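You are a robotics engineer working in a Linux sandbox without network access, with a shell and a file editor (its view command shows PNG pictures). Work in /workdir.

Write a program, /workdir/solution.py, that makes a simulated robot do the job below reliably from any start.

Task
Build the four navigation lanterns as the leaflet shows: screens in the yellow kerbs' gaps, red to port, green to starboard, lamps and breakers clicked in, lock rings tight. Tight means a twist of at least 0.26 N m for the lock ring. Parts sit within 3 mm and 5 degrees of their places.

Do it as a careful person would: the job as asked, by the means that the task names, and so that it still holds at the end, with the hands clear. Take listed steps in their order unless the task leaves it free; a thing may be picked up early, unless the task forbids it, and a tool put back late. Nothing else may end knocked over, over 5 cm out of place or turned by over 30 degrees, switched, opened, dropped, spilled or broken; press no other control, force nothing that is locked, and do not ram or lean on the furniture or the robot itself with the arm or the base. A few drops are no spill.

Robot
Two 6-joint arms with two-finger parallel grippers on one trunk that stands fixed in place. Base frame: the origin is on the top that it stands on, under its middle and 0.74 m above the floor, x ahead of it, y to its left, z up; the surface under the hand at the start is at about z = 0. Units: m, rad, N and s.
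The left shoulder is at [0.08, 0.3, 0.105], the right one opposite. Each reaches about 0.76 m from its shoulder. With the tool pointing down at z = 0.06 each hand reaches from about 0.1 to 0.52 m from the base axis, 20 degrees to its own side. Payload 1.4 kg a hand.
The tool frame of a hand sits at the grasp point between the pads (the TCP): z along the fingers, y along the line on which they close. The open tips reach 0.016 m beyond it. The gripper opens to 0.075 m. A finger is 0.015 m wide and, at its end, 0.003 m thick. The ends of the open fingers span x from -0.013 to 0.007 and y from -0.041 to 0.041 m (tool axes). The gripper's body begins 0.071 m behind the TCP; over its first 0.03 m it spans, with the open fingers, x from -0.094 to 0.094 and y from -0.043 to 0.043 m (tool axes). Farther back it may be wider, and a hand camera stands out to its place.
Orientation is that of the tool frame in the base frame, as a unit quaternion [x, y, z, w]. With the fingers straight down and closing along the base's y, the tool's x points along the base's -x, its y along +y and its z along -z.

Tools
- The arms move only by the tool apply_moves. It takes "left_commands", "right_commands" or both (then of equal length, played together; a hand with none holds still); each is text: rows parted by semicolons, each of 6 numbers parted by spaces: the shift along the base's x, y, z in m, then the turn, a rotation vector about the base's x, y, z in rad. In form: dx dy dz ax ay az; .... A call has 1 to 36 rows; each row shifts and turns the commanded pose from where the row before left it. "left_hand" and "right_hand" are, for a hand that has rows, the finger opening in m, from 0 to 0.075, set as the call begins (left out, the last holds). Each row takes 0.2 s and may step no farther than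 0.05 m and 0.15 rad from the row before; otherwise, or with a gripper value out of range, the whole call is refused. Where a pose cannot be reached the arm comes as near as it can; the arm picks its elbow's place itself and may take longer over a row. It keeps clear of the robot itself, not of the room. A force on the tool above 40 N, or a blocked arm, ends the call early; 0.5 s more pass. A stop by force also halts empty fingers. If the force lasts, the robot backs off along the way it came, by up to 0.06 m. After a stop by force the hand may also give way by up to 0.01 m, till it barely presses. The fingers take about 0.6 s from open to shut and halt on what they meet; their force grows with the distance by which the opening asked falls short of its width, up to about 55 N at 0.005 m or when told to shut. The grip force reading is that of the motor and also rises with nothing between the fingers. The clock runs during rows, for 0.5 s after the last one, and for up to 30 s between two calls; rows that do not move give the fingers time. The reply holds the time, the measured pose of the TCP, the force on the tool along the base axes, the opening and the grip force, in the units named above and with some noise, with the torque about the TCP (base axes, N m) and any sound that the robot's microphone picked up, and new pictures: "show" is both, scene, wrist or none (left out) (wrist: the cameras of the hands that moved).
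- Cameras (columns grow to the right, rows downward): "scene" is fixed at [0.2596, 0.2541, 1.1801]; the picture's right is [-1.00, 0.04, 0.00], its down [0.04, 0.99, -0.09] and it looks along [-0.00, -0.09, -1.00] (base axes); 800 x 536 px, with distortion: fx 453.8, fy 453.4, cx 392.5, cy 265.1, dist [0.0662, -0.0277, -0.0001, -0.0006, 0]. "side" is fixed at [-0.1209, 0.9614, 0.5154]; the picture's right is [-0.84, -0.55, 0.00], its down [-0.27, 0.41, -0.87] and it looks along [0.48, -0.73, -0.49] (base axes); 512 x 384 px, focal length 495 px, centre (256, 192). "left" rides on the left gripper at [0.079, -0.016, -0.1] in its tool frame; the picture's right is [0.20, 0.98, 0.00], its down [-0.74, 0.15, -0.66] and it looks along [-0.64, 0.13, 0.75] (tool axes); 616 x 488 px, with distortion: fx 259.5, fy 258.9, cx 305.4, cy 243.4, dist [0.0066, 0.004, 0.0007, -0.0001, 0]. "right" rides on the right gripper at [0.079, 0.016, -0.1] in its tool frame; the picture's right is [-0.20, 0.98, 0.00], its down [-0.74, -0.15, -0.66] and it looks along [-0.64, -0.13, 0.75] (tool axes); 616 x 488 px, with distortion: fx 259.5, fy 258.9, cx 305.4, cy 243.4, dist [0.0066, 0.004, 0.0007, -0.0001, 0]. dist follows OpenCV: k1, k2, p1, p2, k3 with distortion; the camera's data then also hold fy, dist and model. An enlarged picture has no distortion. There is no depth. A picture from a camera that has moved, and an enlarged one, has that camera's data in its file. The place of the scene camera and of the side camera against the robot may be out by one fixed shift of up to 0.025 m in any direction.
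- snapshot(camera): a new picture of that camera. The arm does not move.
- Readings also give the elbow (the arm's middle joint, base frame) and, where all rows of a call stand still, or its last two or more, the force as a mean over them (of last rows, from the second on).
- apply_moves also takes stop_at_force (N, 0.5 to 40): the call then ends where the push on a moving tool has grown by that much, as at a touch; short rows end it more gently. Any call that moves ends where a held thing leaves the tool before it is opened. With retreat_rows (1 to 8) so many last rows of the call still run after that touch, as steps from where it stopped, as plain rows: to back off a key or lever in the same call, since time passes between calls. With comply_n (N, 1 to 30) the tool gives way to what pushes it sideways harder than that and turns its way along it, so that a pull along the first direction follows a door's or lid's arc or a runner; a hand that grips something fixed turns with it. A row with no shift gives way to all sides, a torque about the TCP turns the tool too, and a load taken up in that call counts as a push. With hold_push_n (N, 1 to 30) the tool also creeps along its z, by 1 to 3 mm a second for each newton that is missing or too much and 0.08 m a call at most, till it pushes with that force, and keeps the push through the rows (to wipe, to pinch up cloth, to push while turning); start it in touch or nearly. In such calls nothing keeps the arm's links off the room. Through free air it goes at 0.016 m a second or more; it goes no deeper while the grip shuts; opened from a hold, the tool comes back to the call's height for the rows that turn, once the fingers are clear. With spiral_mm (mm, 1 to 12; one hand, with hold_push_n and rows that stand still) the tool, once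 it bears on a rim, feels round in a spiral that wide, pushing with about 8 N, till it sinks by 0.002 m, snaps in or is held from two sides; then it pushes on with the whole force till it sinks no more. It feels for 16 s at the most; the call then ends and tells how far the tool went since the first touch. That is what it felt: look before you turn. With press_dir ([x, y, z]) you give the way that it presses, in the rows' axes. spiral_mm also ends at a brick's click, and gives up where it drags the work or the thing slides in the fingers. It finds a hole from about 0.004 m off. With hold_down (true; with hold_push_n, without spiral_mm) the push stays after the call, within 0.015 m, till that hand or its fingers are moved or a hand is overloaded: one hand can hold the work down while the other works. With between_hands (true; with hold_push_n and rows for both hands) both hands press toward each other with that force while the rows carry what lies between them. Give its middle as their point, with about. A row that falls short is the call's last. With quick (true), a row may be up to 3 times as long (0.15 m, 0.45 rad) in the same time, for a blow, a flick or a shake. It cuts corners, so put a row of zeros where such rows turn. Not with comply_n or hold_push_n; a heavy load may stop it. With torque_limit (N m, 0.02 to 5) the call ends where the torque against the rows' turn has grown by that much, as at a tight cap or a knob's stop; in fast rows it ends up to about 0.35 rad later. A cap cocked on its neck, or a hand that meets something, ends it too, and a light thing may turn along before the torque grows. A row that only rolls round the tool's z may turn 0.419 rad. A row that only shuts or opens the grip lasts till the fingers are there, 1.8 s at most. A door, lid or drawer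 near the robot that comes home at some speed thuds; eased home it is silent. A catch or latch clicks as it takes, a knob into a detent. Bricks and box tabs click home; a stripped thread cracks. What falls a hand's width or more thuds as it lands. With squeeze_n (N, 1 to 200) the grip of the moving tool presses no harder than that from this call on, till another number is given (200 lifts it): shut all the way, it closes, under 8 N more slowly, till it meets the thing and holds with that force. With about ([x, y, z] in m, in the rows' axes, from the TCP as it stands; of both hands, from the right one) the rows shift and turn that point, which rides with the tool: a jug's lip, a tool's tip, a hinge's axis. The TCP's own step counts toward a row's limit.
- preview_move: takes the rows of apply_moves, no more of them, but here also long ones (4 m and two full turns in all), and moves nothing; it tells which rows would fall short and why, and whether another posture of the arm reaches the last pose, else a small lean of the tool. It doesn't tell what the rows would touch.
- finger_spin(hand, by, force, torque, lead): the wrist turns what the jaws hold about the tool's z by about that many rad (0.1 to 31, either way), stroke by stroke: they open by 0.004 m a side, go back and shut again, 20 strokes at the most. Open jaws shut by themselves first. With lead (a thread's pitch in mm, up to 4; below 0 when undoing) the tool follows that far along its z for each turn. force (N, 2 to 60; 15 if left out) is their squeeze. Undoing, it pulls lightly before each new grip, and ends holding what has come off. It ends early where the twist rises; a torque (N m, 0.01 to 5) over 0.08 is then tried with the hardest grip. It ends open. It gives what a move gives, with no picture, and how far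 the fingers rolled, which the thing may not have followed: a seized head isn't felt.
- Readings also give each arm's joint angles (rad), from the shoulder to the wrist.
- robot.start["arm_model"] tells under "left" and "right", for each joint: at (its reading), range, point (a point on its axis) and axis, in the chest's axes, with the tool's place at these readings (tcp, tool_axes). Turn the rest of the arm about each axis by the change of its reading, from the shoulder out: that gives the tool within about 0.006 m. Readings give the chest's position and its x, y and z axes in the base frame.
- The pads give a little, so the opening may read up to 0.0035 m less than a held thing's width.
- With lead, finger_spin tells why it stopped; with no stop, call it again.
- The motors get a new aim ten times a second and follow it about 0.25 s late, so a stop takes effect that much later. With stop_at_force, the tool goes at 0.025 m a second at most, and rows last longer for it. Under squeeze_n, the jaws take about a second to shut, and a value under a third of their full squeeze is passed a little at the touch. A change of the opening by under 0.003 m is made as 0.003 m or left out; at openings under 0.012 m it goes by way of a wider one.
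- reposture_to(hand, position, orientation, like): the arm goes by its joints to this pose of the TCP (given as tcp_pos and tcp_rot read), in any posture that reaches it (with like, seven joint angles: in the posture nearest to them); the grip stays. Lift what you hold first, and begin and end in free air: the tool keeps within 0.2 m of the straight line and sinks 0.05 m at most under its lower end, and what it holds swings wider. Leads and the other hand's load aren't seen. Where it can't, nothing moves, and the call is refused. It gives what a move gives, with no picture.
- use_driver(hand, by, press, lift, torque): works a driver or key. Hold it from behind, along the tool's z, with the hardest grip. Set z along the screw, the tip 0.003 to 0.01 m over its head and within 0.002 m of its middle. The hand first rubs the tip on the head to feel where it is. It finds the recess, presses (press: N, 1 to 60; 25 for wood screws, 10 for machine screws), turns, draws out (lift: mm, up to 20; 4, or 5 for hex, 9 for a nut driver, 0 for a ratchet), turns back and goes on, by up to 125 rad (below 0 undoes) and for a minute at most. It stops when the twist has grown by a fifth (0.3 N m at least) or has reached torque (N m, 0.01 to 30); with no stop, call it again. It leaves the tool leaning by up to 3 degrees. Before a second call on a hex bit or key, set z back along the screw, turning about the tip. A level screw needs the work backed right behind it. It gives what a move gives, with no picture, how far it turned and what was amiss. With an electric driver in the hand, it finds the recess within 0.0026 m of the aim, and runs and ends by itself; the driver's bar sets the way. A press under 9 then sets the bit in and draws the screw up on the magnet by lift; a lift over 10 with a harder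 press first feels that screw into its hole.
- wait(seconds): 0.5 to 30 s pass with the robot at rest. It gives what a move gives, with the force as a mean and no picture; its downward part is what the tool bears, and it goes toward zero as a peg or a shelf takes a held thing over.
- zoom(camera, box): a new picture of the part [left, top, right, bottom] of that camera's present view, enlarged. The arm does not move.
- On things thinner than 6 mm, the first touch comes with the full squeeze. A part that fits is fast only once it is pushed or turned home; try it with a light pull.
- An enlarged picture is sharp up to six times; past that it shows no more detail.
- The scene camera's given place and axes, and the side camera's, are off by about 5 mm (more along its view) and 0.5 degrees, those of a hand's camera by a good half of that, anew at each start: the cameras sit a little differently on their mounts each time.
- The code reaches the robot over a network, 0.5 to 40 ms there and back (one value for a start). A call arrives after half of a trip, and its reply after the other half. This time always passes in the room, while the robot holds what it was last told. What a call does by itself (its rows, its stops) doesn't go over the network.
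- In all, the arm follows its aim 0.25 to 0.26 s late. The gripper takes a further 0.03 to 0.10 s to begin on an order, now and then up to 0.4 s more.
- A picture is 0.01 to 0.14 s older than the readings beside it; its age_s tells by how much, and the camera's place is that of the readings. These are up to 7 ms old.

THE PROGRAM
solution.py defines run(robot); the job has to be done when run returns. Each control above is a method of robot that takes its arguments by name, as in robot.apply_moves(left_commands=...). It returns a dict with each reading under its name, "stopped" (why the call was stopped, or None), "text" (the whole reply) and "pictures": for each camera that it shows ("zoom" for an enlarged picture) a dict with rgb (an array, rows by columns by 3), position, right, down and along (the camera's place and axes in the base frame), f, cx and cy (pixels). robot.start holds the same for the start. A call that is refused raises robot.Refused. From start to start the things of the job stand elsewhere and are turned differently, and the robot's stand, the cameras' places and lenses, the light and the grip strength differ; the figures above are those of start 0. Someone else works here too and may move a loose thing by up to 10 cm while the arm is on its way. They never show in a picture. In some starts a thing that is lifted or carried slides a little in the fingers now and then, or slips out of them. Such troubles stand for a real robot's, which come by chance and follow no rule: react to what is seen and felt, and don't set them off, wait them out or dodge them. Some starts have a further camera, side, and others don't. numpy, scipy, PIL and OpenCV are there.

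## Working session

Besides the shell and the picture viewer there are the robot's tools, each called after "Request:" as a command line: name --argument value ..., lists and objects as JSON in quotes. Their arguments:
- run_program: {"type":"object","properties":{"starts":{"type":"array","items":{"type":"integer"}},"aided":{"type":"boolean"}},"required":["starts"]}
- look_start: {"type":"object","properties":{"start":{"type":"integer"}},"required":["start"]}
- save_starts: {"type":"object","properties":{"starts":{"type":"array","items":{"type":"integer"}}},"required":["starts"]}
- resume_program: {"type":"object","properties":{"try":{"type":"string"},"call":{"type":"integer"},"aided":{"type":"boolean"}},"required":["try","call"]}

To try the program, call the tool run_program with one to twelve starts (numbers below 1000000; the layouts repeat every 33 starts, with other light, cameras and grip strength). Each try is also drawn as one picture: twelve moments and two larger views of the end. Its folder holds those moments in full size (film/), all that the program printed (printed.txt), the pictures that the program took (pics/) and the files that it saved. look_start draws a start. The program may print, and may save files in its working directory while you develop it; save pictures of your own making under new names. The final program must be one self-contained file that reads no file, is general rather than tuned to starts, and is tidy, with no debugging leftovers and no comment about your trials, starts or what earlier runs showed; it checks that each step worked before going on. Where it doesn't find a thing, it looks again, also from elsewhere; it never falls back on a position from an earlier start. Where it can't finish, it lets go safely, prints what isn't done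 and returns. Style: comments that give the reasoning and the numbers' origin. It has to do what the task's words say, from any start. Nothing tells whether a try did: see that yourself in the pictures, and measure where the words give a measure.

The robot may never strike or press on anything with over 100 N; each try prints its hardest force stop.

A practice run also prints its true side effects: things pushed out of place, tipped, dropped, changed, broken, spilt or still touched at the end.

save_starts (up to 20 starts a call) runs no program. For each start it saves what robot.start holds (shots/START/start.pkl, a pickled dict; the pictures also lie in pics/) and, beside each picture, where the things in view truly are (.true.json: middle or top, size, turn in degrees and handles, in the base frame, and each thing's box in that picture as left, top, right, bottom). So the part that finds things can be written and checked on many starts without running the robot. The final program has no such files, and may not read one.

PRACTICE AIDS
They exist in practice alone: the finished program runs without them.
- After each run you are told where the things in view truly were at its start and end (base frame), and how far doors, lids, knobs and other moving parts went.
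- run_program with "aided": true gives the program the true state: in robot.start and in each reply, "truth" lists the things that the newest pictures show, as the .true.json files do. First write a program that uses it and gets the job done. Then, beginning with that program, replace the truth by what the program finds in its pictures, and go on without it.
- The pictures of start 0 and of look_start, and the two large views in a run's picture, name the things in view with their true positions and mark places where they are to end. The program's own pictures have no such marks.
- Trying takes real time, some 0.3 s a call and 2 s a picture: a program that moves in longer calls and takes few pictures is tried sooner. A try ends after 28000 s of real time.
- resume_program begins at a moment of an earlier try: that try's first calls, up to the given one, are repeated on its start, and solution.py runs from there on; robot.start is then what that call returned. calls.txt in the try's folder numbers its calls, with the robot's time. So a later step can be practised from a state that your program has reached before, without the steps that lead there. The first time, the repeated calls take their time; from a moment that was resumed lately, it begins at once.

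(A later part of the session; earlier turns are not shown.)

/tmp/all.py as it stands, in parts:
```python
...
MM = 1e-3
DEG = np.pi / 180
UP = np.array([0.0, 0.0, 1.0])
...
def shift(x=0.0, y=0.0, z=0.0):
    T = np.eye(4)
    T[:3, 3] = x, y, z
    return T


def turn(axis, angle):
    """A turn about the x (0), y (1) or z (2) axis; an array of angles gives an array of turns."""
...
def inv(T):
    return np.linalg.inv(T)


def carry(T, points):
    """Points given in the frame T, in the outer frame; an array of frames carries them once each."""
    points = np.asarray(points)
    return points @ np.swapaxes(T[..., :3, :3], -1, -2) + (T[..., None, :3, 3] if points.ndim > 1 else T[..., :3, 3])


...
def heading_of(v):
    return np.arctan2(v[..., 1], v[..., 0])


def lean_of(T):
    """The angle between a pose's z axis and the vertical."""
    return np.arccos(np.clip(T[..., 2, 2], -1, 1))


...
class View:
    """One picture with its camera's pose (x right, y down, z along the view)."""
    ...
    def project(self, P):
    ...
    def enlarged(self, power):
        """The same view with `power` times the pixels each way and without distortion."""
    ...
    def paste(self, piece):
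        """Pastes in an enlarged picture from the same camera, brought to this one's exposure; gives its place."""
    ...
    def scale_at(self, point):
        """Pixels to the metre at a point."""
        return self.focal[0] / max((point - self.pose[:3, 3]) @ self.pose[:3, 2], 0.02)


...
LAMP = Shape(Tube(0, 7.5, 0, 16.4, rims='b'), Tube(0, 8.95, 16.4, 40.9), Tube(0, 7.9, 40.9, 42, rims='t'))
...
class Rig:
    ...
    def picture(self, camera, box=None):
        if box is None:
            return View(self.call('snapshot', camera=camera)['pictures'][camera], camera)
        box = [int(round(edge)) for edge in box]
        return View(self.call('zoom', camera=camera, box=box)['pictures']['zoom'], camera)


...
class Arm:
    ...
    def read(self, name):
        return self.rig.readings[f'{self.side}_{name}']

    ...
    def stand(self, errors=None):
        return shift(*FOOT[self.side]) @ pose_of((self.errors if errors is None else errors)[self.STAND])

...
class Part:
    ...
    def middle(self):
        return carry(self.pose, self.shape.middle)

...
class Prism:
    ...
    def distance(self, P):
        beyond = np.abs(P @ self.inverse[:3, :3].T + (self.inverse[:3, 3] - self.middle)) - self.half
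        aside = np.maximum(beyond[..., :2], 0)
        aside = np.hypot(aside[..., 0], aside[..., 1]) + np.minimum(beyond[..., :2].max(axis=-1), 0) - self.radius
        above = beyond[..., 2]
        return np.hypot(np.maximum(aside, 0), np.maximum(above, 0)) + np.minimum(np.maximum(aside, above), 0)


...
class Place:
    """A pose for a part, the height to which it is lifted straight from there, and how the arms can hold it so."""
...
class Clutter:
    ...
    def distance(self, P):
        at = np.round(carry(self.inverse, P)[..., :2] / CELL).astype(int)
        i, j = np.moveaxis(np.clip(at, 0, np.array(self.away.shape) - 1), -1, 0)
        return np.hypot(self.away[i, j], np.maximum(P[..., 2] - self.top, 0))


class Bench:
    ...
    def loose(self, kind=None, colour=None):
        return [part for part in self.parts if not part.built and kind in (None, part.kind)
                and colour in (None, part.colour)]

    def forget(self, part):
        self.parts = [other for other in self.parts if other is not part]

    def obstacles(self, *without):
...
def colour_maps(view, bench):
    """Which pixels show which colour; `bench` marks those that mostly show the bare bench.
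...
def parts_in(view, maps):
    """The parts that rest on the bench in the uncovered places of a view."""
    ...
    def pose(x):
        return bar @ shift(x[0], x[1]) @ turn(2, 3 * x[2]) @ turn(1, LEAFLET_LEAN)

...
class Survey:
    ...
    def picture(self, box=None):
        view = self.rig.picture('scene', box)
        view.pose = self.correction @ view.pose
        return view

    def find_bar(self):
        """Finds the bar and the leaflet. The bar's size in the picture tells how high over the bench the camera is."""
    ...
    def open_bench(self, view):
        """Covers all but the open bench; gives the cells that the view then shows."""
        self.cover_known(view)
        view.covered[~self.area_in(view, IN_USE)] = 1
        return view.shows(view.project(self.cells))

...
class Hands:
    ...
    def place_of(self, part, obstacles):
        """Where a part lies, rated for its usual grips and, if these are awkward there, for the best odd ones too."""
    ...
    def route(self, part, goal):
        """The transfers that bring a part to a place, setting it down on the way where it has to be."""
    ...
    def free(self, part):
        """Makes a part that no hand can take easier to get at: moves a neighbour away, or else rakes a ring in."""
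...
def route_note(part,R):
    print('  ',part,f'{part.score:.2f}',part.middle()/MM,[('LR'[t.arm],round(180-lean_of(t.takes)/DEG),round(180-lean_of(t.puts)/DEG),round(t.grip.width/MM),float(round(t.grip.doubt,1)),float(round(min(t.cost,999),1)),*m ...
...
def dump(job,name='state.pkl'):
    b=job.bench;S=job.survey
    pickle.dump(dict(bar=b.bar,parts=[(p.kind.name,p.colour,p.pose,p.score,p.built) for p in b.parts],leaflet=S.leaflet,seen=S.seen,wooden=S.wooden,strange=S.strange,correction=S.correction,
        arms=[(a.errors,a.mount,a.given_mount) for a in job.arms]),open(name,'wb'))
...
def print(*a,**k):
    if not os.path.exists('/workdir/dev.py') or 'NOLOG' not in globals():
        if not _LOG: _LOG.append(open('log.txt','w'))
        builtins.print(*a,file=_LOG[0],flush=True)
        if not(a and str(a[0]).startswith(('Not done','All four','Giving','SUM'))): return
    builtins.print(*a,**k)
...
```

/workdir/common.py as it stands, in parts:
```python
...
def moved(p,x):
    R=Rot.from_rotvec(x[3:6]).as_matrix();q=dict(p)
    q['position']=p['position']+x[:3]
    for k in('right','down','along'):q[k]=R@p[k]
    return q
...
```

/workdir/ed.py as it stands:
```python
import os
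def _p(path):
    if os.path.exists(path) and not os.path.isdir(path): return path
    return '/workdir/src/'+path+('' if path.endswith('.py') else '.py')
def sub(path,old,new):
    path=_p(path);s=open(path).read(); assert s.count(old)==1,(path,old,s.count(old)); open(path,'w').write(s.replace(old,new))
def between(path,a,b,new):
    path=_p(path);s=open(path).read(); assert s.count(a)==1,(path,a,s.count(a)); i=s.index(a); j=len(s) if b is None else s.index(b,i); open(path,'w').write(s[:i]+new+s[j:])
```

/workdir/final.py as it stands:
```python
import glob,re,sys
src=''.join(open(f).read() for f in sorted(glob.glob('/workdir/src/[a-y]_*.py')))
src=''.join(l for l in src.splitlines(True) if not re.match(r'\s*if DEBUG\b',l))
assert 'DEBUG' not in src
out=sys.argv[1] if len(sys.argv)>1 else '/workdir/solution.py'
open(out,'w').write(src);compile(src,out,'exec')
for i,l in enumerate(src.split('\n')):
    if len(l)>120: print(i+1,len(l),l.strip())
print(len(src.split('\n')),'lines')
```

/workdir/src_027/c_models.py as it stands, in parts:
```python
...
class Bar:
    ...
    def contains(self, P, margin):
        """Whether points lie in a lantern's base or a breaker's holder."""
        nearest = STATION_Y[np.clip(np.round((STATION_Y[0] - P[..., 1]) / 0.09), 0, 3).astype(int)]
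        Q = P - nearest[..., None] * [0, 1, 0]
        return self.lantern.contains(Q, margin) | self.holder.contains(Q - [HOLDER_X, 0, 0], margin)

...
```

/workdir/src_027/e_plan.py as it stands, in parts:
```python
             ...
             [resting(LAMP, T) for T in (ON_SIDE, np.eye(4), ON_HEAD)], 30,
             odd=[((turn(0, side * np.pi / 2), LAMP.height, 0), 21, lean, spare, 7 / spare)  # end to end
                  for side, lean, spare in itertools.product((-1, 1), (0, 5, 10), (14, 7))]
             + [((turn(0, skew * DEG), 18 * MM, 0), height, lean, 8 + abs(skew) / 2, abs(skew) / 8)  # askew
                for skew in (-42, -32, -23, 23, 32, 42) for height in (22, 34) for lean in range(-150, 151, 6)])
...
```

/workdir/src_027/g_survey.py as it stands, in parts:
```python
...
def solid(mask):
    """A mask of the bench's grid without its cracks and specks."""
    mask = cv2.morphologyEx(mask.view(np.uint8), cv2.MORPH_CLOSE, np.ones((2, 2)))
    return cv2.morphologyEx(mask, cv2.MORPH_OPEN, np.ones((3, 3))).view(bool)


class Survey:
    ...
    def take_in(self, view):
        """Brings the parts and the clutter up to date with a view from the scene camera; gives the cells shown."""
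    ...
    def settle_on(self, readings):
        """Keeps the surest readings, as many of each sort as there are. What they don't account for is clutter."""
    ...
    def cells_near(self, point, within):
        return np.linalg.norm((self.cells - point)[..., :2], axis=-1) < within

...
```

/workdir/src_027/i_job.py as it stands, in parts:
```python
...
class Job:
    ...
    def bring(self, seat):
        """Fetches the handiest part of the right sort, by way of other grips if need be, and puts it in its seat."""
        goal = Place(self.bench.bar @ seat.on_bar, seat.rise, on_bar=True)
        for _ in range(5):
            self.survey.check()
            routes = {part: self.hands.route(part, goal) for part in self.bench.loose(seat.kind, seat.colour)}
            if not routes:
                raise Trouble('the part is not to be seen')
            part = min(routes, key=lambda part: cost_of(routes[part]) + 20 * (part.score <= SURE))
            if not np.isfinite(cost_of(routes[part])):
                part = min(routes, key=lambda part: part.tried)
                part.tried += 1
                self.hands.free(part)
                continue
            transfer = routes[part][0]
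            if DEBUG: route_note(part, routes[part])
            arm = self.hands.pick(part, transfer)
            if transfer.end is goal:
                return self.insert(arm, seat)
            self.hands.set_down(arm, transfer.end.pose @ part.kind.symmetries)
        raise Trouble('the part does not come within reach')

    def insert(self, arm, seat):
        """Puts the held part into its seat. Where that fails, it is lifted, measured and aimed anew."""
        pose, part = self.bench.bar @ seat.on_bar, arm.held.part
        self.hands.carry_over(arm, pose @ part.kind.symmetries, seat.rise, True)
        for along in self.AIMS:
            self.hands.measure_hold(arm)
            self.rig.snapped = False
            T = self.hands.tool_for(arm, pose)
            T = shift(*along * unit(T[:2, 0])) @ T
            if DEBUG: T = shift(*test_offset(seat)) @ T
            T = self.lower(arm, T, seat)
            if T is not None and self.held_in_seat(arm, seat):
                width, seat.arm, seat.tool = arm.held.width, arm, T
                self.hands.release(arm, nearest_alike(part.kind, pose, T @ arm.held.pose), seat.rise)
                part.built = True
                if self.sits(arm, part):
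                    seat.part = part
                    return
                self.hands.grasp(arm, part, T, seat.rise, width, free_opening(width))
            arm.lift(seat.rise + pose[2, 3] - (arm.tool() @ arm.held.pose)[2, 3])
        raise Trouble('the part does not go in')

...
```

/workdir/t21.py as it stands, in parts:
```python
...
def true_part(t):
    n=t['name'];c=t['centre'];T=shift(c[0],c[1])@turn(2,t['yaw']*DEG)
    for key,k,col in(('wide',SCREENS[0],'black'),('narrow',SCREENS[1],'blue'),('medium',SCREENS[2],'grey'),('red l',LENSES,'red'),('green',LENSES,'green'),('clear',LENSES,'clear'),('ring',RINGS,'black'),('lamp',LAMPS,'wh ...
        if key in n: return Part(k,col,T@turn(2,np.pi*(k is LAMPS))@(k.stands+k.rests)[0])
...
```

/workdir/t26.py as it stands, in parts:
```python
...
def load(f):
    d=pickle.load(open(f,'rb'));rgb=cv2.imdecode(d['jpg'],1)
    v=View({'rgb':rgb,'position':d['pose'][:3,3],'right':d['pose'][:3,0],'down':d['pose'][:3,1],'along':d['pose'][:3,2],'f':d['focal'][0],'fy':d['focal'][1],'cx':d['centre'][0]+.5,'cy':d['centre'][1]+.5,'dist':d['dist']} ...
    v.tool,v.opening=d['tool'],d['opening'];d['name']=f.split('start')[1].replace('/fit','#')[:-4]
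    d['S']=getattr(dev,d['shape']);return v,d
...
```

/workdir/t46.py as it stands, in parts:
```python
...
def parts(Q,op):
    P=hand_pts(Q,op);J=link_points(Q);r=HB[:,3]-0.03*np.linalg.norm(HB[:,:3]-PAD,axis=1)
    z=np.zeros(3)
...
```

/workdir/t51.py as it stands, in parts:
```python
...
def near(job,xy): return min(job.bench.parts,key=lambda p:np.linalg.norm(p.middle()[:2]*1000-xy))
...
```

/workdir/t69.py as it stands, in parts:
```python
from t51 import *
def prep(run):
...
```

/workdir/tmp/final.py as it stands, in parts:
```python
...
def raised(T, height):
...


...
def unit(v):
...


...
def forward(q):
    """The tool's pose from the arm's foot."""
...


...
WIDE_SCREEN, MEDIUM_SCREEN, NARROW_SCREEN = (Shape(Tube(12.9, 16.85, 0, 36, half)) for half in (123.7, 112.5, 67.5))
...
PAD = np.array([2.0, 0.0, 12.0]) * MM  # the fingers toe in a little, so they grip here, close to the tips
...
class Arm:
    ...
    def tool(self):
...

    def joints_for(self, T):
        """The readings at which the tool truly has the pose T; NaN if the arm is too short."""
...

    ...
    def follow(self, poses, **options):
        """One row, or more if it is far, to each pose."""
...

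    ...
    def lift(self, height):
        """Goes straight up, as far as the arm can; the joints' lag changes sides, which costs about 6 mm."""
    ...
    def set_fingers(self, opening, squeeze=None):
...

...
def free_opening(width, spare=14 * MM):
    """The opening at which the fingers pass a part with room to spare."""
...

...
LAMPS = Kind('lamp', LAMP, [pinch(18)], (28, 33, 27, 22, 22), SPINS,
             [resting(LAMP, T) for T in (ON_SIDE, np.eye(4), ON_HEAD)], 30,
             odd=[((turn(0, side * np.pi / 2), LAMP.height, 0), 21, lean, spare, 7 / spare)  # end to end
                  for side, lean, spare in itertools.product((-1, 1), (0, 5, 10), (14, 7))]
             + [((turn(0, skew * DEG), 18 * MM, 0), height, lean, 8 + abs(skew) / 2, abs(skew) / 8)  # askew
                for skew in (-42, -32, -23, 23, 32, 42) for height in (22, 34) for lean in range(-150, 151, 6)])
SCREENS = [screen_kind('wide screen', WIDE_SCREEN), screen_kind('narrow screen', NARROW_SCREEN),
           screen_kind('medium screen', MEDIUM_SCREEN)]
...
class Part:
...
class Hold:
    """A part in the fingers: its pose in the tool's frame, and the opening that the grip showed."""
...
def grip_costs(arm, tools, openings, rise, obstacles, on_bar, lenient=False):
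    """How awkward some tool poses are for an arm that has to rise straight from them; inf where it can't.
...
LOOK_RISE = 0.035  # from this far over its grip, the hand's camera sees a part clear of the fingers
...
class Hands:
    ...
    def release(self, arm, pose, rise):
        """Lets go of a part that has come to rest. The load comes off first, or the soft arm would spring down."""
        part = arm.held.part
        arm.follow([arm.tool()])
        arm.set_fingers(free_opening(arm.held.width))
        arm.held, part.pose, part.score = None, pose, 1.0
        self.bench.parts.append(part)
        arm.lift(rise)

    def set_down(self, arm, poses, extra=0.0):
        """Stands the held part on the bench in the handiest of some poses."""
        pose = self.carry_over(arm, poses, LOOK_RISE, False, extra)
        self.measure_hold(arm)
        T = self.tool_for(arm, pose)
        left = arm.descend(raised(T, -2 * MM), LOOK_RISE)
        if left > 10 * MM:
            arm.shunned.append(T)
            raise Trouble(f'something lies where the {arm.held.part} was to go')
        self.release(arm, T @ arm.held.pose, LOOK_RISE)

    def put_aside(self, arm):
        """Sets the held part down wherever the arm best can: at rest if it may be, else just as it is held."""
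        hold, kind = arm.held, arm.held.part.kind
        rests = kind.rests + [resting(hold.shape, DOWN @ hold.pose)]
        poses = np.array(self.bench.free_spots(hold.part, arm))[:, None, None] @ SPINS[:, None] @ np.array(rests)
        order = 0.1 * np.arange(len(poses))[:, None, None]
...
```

```bash
cd /workdir && cat > t72.py <<'E'
from t69 import *
import json
D='runs/027_start211/pics/'
def pic(n):
    f=glob.glob(D+f'{n:03d}_*.png')[0];j=json.load(open(f[:-3]+'json'));j['rgb']=cv2.imread(f)[:,:,::-1].copy();return j
job=prep('runs/013_start13');b=job.bench;S=job.survey;H=job.hands
print(b.bar[:3,3],[a.stand()[:3,3] for a in job.arms])
oldbar=b.bar.copy()
p=true_part(dict(name='lamp',centre=[.349,.495,.009],yaw=-23))
off=b.bar[:3,3]-[.334,.15,0];p.pose=shift(*off)@p.pose
old=near(job,(308,440));b.forget(old);b.parts.append(p);b.clutter=b.clutter[:1]
goal=lambda:Place(b.bar@job.steps[0][3].on_bar,job.steps[0][3].rise,True)
P=H.place_of(p,b.obstacles(p));print('start',P.costs.min(axis=1));route_note(p,H.route(p,goal()))
b.parts=[p];P=H.place_of(p,b.obstacles(p));print('start',P.costs.min(axis=1));route_note(p,H.route(p,goal()))
seq=[12,13,14];S.picture=lambda box=None:(lambda v:(setattr(v,'pose',S.correction@v.pose),v)[1])(View(pic(seq.pop(0))))
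b.parts=[];S.find_bar();ims=[]
for a in job.arms: a.cover_body=lambda v,q:None
for w,zs in((95,range(96,104)),(107,range(108,116)),(119,range(120,128)),(128,range(129,137)),(140,range(141,149))):
    seq[:]=[w,*zs];whole=S.picture();power=int(np.clip(np.ceil(1200/whole.scale_at(b.bar[:3,3])),2,4));view=whole.enlarged(power);sharp=np.zeros(view.covered.shape,bool)
    while seq: sharp|=view.paste(S.picture())
    view.covered[~sharp]=1;S.open_bench(view);maps=colour_maps(view,view.covered==0)
    c=view.project(b.bar[:3,3]+[.015,.345,.01]).astype(int);sl=np.s_[max(c[1]-170,0):c[1]+170,c[0]-170:c[0]+170]
    im=view.rgb[:,:,::-1].copy();m=im.copy();m[maps['any']]=(0,0,255);m[maps['wooden']]=(255,0,0)
    R=[q for q in parts_in(view,maps) if np.linalg.norm(q.middle()-b.bar[:3,3]-[.015,.345,.01])<.08]
    print(w,[(str(q),round(q.score,2),(q.middle()/MM).round(),round(lean_of(q.pose)/DEG),round(heading_of(q.pose[:3,2])/DEG)) for q in R if q.score>.5])
    ims.append(np.vstack([im[sl],m[sl]]))
cv2.imwrite('tmp/m.png',np.hstack(ims))
E
timeout 400 python t72.py
```

```text
[0.3 0.1 0.0] [array([0.0, 0.3, 0.0]), array([ 0.1, -0.3, -0.0])]
start [0.7 inf]
   white lamp 1.00 [337.8 490.1   8.8] [('L', 45, 45, 18, 0.0, 14.3, 97, 107), ('R', 6, 6, 18, 0.0, 7.6, 321, 10)]
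start [0.4 inf]
   white lamp 1.00 [337.8 490.1   8.8] [('L', 45, 45, 18, 0.0, 12.4, 326, 525), ('L', 6, 6, 18, 0.0, 8.7, 321, 10)]
bar [345.4 157.7  10.1   0.0   0.0   0.2] 0.8
95 [('black wide screen', np.float64(0.89), array([417.0, 515.0,  18.0]), 0, 0)]
107 [('black wide screen', np.float64(0.87), array([417.0, 515.0,  18.0]), 0, 0)]
119 [('black wide screen', np.float64(0.89), array([417.0, 515.0,  18.0]), 0, 0)]
128 [('black wide screen', np.float64(0.87), array([417.0, 515.0,  18.0]), 0, 0)]
140 [('black wide screen', np.float64(0.88), array([417.0, 515.0,  18.0]), 0, 0), ('white lamp', np.float64(0.51), array([318.0, 448.0,   9.0]), 90, -75)]
```

View /workdir/tmp/m.png

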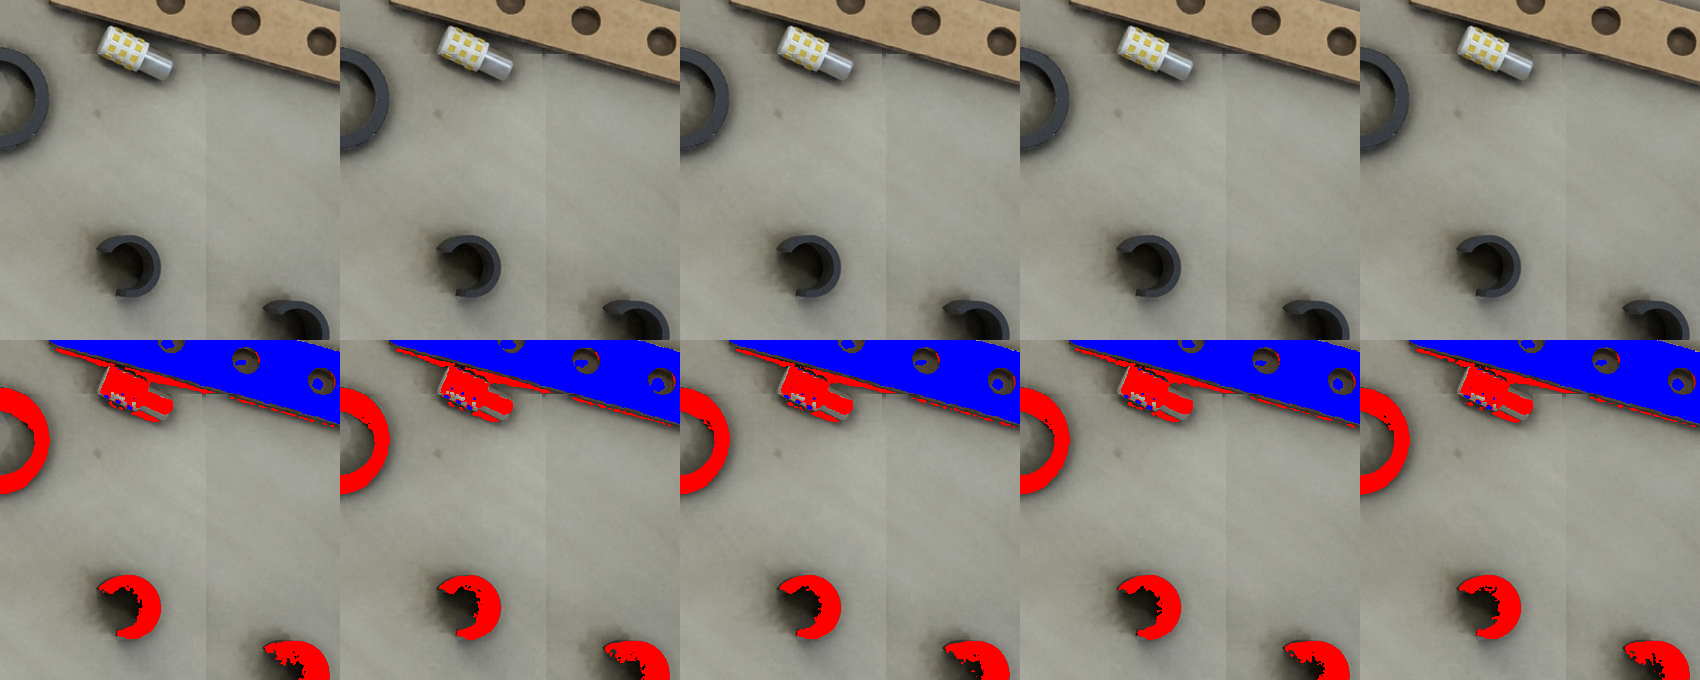

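```bash
cd /workdir && cat > t73.py <<'E'
from t69 import *
import json
D='runs/027_start211/pics/'
def pic(n):
    f=glob.glob(D+f'{n:03d}_*.png')[0];j=json.load(open(f[:-3]+'json'));j['rgb']=cv2.imread(f)[:,:,::-1].copy();return j
job=prep('runs/013_start13');b=job.bench;S=job.survey;H=job.hands;oldbar=b.bar.copy()
seq=[12,13,14];S.picture=lambda box=None:(lambda v:(setattr(v,'pose',S.correction@v.pose),v)[1])(View(pic(seq.pop(0))))
b.parts=[];S.find_bar()
for a in job.arms: a.cover_body=lambda v,q:None;a.errors[12:15]+=b.bar[:3,3]-oldbar[:3,3]
w,zs=140,range(141,149)
seq[:]=[w,*zs];whole=S.picture();power=int(np.clip(np.ceil(1200/whole.scale_at(b.bar[:3,3])),2,4));view=whole.enlarged(power);sharp=np.zeros(view.covered.shape,bool)
while seq: sharp|=view.paste(S.picture())
view.covered[~sharp]=1;S.take_in(view)
p=near(job,(318,448));print(p,p.score,p.middle()/MM)
close=S.cells_near(p.middle(),.13);S.strange&=close;S.settle_on(b.loose())
i,j=np.unravel_index(np.linalg.norm((S.cells-p.middle())[...,:2],axis=-1).argmin(),S.seen.shape)
W,X=solid(S.wooden),solid(S.strange)
for r in range(i-10,i+8): print(''.join('X' if X[r,c] else 'w' if W[r,c] else 'o' if p.shape.contains(carry(inv(p.pose),S.cells[r,c]+.009*UP)[None],0)[0] else '.' for c in range(j-16,j+17)))
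pickle.dump((p.pose,S.wooden,S.strange,b.bar),open('tmp/l13.pkl','wb'))
goal=lambda:Place(b.bar@job.steps[0][3].on_bar,job.steps[0][3].rise,True)
base=p.pose
for d in (0,1,2,-1,-2):
  p.pose=shift(d*MM)@base
  P=H.place_of(p,b.obstacles(p));k=P.costs[0].argmin();print(d,'start',P.costs.min(axis=1),P.grips.width[k]/MM,P.grips.opening[k]/MM,P.rise,'clutter gap',b.clutter[0].distance(carry(p.pose,p.shape.hull)).min()/MM)
p.pose=base;route_note(p,H.route(p,goal()))
E
timeout 400 python t73.py; sed -n '/^FINGER =/,/^def /p' src/c_models.py | head -50; sed -n '/^def shares_of/,/^def has_gone/p' src/g_survey.py
```

```text
bar [345.4 157.7  10.1   0.0   0.0   0.2] 0.8
   survey #1 c0 scene 19 20 ['white lamp 0.51']
white lamp 0.5078853895259302 [317.7 447.8   8.8]
.......wwwwwwww...wwwwwwwwwwwwwww
.....wwwwwwwwww...wwwwwwwwwwwww..
..wwwwwwwwwwwwwwwwwwwwwwwwwww....
wwwwwwwwwwwwwwwwwwwwwwwwww.......
wwwww..wwwwwwwwwwwwwwwww.........
wwwww...wwwwwwwwwwwww............
wwwwww..wwwwwwwwwww..............
wwwwwwwwwwwwwwwww..oo............
wwwwwwwwwwwwwwooooooo............
.wwwwwwwwwwwooooooooo............
.wwwwwwww..ooooooooooo...........
..wwwww....oooooooo..............
..www......oooooo................
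...........oo....................
.................................
.................................
.................................
.................................
0 start [3.1 inf] 42.0 49.0 0.035 clutter gap 0.0
1 start [2.5 inf] 42.0 56.0 0.035 clutter gap 0.0
2 start [2.5 inf] 42.0 56.0 0.035 clutter gap 0.0
-1 start [inf inf] 18.0 32.0 0.016 clutter gap 0.0
-2 start [inf inf] 18.0 32.0 0.016 clutter gap 0.0
   white lamp 0.51 [317.7 447.8   8.8] [('L', 5, 10, 42, 1.0, 12.1, 201, 132), ('L', 45, 45, 18, 0.0, 10.1, 120, 116), ('R', 6, 6, 18, 0.0, 7.6, 345, 22)]
FINGER = np.array([(16, -3, 3), (-10, -22, 7), (-35, -44, 18), (-52, -75, 25), (-57, -94, 25), (-75, -94, 25)]) * MM
FINGER_FRONT = 7 * MM
PAD = np.array([2.0, 0.0, 12.0]) * MM  # the fingers toe in a little, so they grip here, close to the tips
FULLY_OPEN = 0.075
SLIDE = np.array(list(itertools.product((-0.094, 0.01), (-0.043, 0.043), (-0.09, -0.062))))
CAMERA_CUBE = np.array([0.088, 0.02, -0.109])  # of the right hand; the left one's is mirrored


def finger_pieces(opening):
def shares_of(view, maps, part):
    """How much of a part's place a view shows, and how much of that has the part's colour."""
    inside = silhouette(view, part.shape.solids, part.pose, 0, view.size).view(bool)
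    shown = inside & (view.covered == 0)
    return (shown.sum() / inside.sum(), maps[part.colour][shown].mean()) if shown.sum() > 12 else (0.0, 0.0)


def has_gone(view, maps, part):
```

```bash
cd /workdir && cat > tmp/e71.py <<'E'
from ed import *
sub('e_plan','''             odd=[((turn(0, side * np.pi / 2), LAMP.height, 0), 21, lean, spare, 7 / spare)  # end to end
                  for side, lean, spare in itertools.product((-1, 1), (0, 5, 10), (14, 7))]
''','''             # End to end, for one that lies along an obstacle; the pads still meet its flat ends 3.5 mm off the axis.
             odd=[((turn(0, side * np.pi / 2) @ shift(off * MM), LAMP.height, abs(off) / 2), 21, lean, spare, 7 / spare)
                  for side, off, lean, spare in itertools.product((-1, 1), (0, -3.5, 3.5), (0, 5, 10), (14, 7))]
''')
sub('i_job','''                part = min(routes, key=lambda part: part.tried)
                part.tried += 1
                self.hands.free(part)
                continue
''','''                self.make_way(min(routes, key=lambda part: part.tried))
                continue
''')
sub('i_job','''    def insert(self, arm, seat):''','''    def make_way(self, part):
        """Tries to free a part. If that fails twice, it is forgotten and so looked for anew: it may have been moved."""
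        part.tried += 1
        try:
            self.hands.free(part)
        except Trouble:
            if part.tried > 1:
                self.bench.forget(part)
            raise

    def insert(self, arm, seat):''')
E
PYTHONPATH=. python tmp/e71.py; sed -i 's/for d in (0,1,2,-1,-2):/for d in (0,1,-1,-2,-3,-4):/; s/P.rise,/P.rise,P.grips.doubt[k],(P.tools[0,k][:3,3]-p.middle())\/MM,/' t73.py; timeout 400 python t73.py | tail -8; python - <<'E'
import glob,collections,os
r=collections.defaultdict(list)
for d in sorted(glob.glob('runs/02[0-7]_start*')):
    s=int(d.split('start')[1]);t=open(d+'/printed.txt').read() if os.path.exists(d+'/printed.txt') else ''
    r[s%33].append(d[6:8]+('+' if 'All four' in t else '-'))
for k in range(33): print(k,' '.join(r[k]),end=' | ')
E
grep -l ", 42, [0-9.]*, [0-9.]*, .*lamp\|lamp [0-9.]* \[.*, 42, " runs/02*/log.txt
```

```text
.................................
0 start [3.1 inf] 42.0 49.0 0.035 1.0 [ 2.9  0.8 11.8] clutter gap 0.0
1 start [2.5 inf] 42.0 56.0 0.035 0.5 [ 1.9  0.5 12.0] clutter gap 0.0
-1 start [4.1 inf] 42.0 49.0 0.035 2.75 [ 7.2  1.9 10.6] clutter gap 0.0
-2 start [4.3 inf] 42.0 49.0 0.035 2.75 [ 5.3  1.4 12.0] clutter gap 0.0
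-3 start [4.3 inf] 42.0 56.0 0.035 2.25 [ 5.3  1.4 12.0] clutter gap 0.0
-4 start [4.8 inf] 42.0 49.0 0.035 2.75 [ 6.2  1.7 10.9] clutter gap 0.0
   white lamp 0.51 [317.7 447.8   8.8] [('L', 5, 10, 42, 1.0, 12.1, 201, 132), ('L', 45, 45, 18, 0.0, 10.1, 120, 116), ('R', 6, 6, 18, 0.0, 7.6, 345, 22)]
0 20- 22- 26+ | 1 22- 26+ | 2 21+ 22- 26+ 27+ | 3 21+ 22- 26+ 27+ | 4 26+ 27+ | 5 21+ 27+ | 6 26+ 27+ | 7 26+ 27+ | 8 21- 23+ 27+ | 9 21- 23+ 27+ | 10 26+ 27+ | 11 21+ 27+ | 12 21+ 27+ | 13 27- | 14 21- 23- 25- 26- | 15 21- 23- 24- 25+ 26+ | 16 21+ | 17 21+ | 18 23- 26+ | 19 21- 23+ 24- | 20 23- 24- 25+ | 21 23+ | 22 23+ | 23 23- 25- 26+ | 24 25+ | 25 25+ | 26 23- 24- 25+ | 27 25+ | 28 23+ | 29 25+ | 30 25+ | 31 25+ | 32 25+ | runs/021_start101/log.txt
runs/021_start102/log.txt
runs/021_start108/log.txt
runs/021_start81/log.txt
runs/021_start82/log.txt
runs/023_start42/log.txt
runs/023_start53/log.txt
runs/023_start56/log.txt
runs/025_start65/log.txt
runs/025_start86/log.txt
runs/025_start89/log.txt
runs/026_start122/log.txt
runs/026_start35/log.txt
runs/026_start36/log.txt
runs/026_start37/log.txt
runs/026_start40/log.txt
```

```bash
cd /workdir && grep -c "def make_way" src/i_job.py && cat > tmp/e72.py <<'E'
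from ed import *
sub('h_hands','''        arm.set_fingers(free_opening(arm.held.width))
        arm.held, part.pose, part.score = None, pose, 1.0
        self.bench.parts.append(part)
        arm.lift(rise)
''','''        arm.set_fingers(free_opening(arm.held.width))
        by_wall = part.kind in SCREENS and arm.held.width < 12 * MM
        way = self.way_upright(arm, rise) if by_wall and part.shape is not NARROW_SCREEN else []
        arm.held, part.pose, part.score = None, pose, 1.0
        self.bench.parts.append(part)
        arm.follow(way)
        arm.lift(rise)

    def way_upright(self, arm, rise):
        """Tool poses that bring a finger inside a screen to 12 degrees from upright, as far as there is room.

        A leaning finger nearly fills the bore and could take the screen along. It turns about the screen's rim.
        """
        T = arm.tool()
        rim, lean = raised(T @ shift(*PAD), 6 * MM), np.arctan2(-T[2, 0], -T[2, 2])
        way = rim @ turn(1, np.sign(lean) * np.arange(4 * DEG, abs(lean) - 12 * DEG, 4 * DEG)) @ inv(rim) @ T
        if not len(way):
            return way
        costs = grip_costs(arm, way, arm.opening, rise, self.bench.obstacles(), False)
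        return way[np.isfinite(costs.cumsum())]
''')
E
PYTHONPATH=. python tmp/e72.py && cat > t74.py <<'E'
from t69 import *
job=prep('runs/026_start146');H=job.hands;b=job.bench
p=near(job,(624,417));print(p)
b.parts=[q for q in b.parts if q.kind is not LAMPS]
for k in range(4):
    l=Part(LAMPS,'white',raised(b.bar@job.steps[0][k].on_bar,-.002));l.built=True;b.parts.append(l)
R=H.route(p,Place(b.bar@job.steps[1][2].on_bar,.04,True));route_note(p,R)
t=R[0];a=job.arms[t.arm];b.forget(p)
for T in (t.puts,t.puts@turn(1,np.arctan2(-t.puts[2,0],-t.puts[2,2]))):
    a.reading=a.aim=forward(a.joints_for(T));a.opening=.021
    pose=T@inv(t.takes)@p.pose
    a.held=Hold(p,inv(T)@pose,.007)
    way=H.way_upright(a,LOOK_RISE);print(len(way))
    for W in [T,*way]:
        L=inv(pose)@W;edge=[]
        for x0,x1 in (((7,16),(7,-10)),((-3,16),(-22,-10))):
            A,B=(carry(L,np.array([x,0,z])*MM) for x,z in (x0,x1));s=(.036-A[2])/(B[2]-A[2]);edge.append(A+s*(B-A))
        u=unit(edge[0]-edge[1]);print(round(180-lean_of(W)/DEG),[round(e@u/MM,1) for e in edge],round(carry(L,np.array([7,0,16])*MM)[2]/MM,1))
    calls=[];job.rig.call=lambda c,**k:(calls.append(k),dict(stopped=None,text=''))[1]
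    a.take_reading=lambda a=a:setattr(a,'reading',a.aim);a.lift=lambda h:None
    H.release(a,pose,LOOK_RISE);b.forget(p);print([len(list(c.values())[0].split(';')) for c in calls],round(180-lean_of(a.aim)/DEG))
a.held=Hold(p,inv(T)@pose,.034);calls.clear();H.release(a,pose,LOOK_RISE);print(len(calls))
E
timeout 300 python t74.py; python final.py tmp/final.py
```

```text
1
grey medium screen
   grey medium screen 0.93 [624.3 417.0  18.0] [('L', 40, 40, 7, 2.0, 13.6, 293, 298), ('L', 6, 6, 34, 0.0, 7.4, 378, 129)]
6
40 [np.float64(9.1), np.float64(-7.7)] 24.7
36 [np.float64(8.6), np.float64(-7.6)] 24.8
32 [np.float64(8.2), np.float64(-7.5)] 25.0
28 [np.float64(7.9), np.float64(-7.5)] 25.3
24 [np.float64(7.7), np.float64(-7.5)] 25.5
20 [np.float64(7.5), np.float64(-7.6)] 25.9
16 [np.float64(7.3), np.float64(-7.6)] 26.3
[1, 6] 13
0
0 [np.float64(-341.4), np.float64(-358.2)] 24.7
[1] 4
1
2631 lines
```

```bash
cd /workdir && PYTHONPATH=. python - <<'E'
from ed import *
sub('h_hands','A leaning finger nearly fills the bore and could take the screen along. It turns about the screen\'s rim.','A leaning finger can bind in the bore and take the screen along. Turned about the rim, it stays centred.')
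E
cp runs/027_start200/solution.py final_027.py; cp -r src src_028; python final.py; diff final_027.py solution.py
```

```text
2631 lines
1088,1089c1088,1090
<              odd=[((turn(0, side * np.pi / 2), LAMP.height, 0), 21, lean, spare, 7 / spare)  # end to end
<                   for side, lean, spare in itertools.product((-1, 1), (0, 5, 10), (14, 7))]
---
>              # End to end, for one that lies along an obstacle; the pads still meet its flat ends 3.5 mm off the axis.
>              odd=[((turn(0, side * np.pi / 2) @ shift(off * MM), LAMP.height, abs(off) / 2), 21, lean, spare, 7 / spare)
>                   for side, off, lean, spare in itertools.product((-1, 1), (0, -3.5, 3.5), (0, 5, 10), (14, 7))]
2162a2164,2165
>         by_wall = part.kind in SCREENS and arm.held.width < 12 * MM
>         way = self.way_upright(arm, rise) if by_wall and part.shape is not NARROW_SCREEN else []
2164a2168
>         arm.follow(way)
2166a2171,2183
>     def way_upright(self, arm, rise):
>         """Tool poses that bring a finger inside a screen to 12 degrees from upright, as far as there is room.
> 
>         A leaning finger can bind in the bore and take the screen along. Turned about the rim, it stays centred.
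>         """
>         T = arm.tool()
>         rim, lean = raised(T @ shift(*PAD), 6 * MM), np.arctan2(-T[2, 0], -T[2, 2])
>         way = rim @ turn(1, np.sign(lean) * np.arange(4 * DEG, abs(lean) - 12 * DEG, 4 * DEG)) @ inv(rim) @ T
>         if not len(way):
>             return way
>         costs = grip_costs(arm, way, arm.opening, rise, self.bench.obstacles(), False)
>         return way[np.isfinite(costs.cumsum())]
> 
2375,2377c2392
<                 part = min(routes, key=lambda part: part.tried)
<                 part.tried += 1
<                 self.hands.free(part)
---
>                 self.make_way(min(routes, key=lambda part: part.tried))
2384a2400,2409
> 
>     def make_way(self, part):
>         """Tries to free a part. If that fails twice, it is forgotten and so looked for anew: it may have been moved."""
>         part.tried += 1
>         try:
>             self.hands.free(part)
>         except Trouble:
>             if part.tried > 1:
>                 self.bench.forget(part)
>             raise
```

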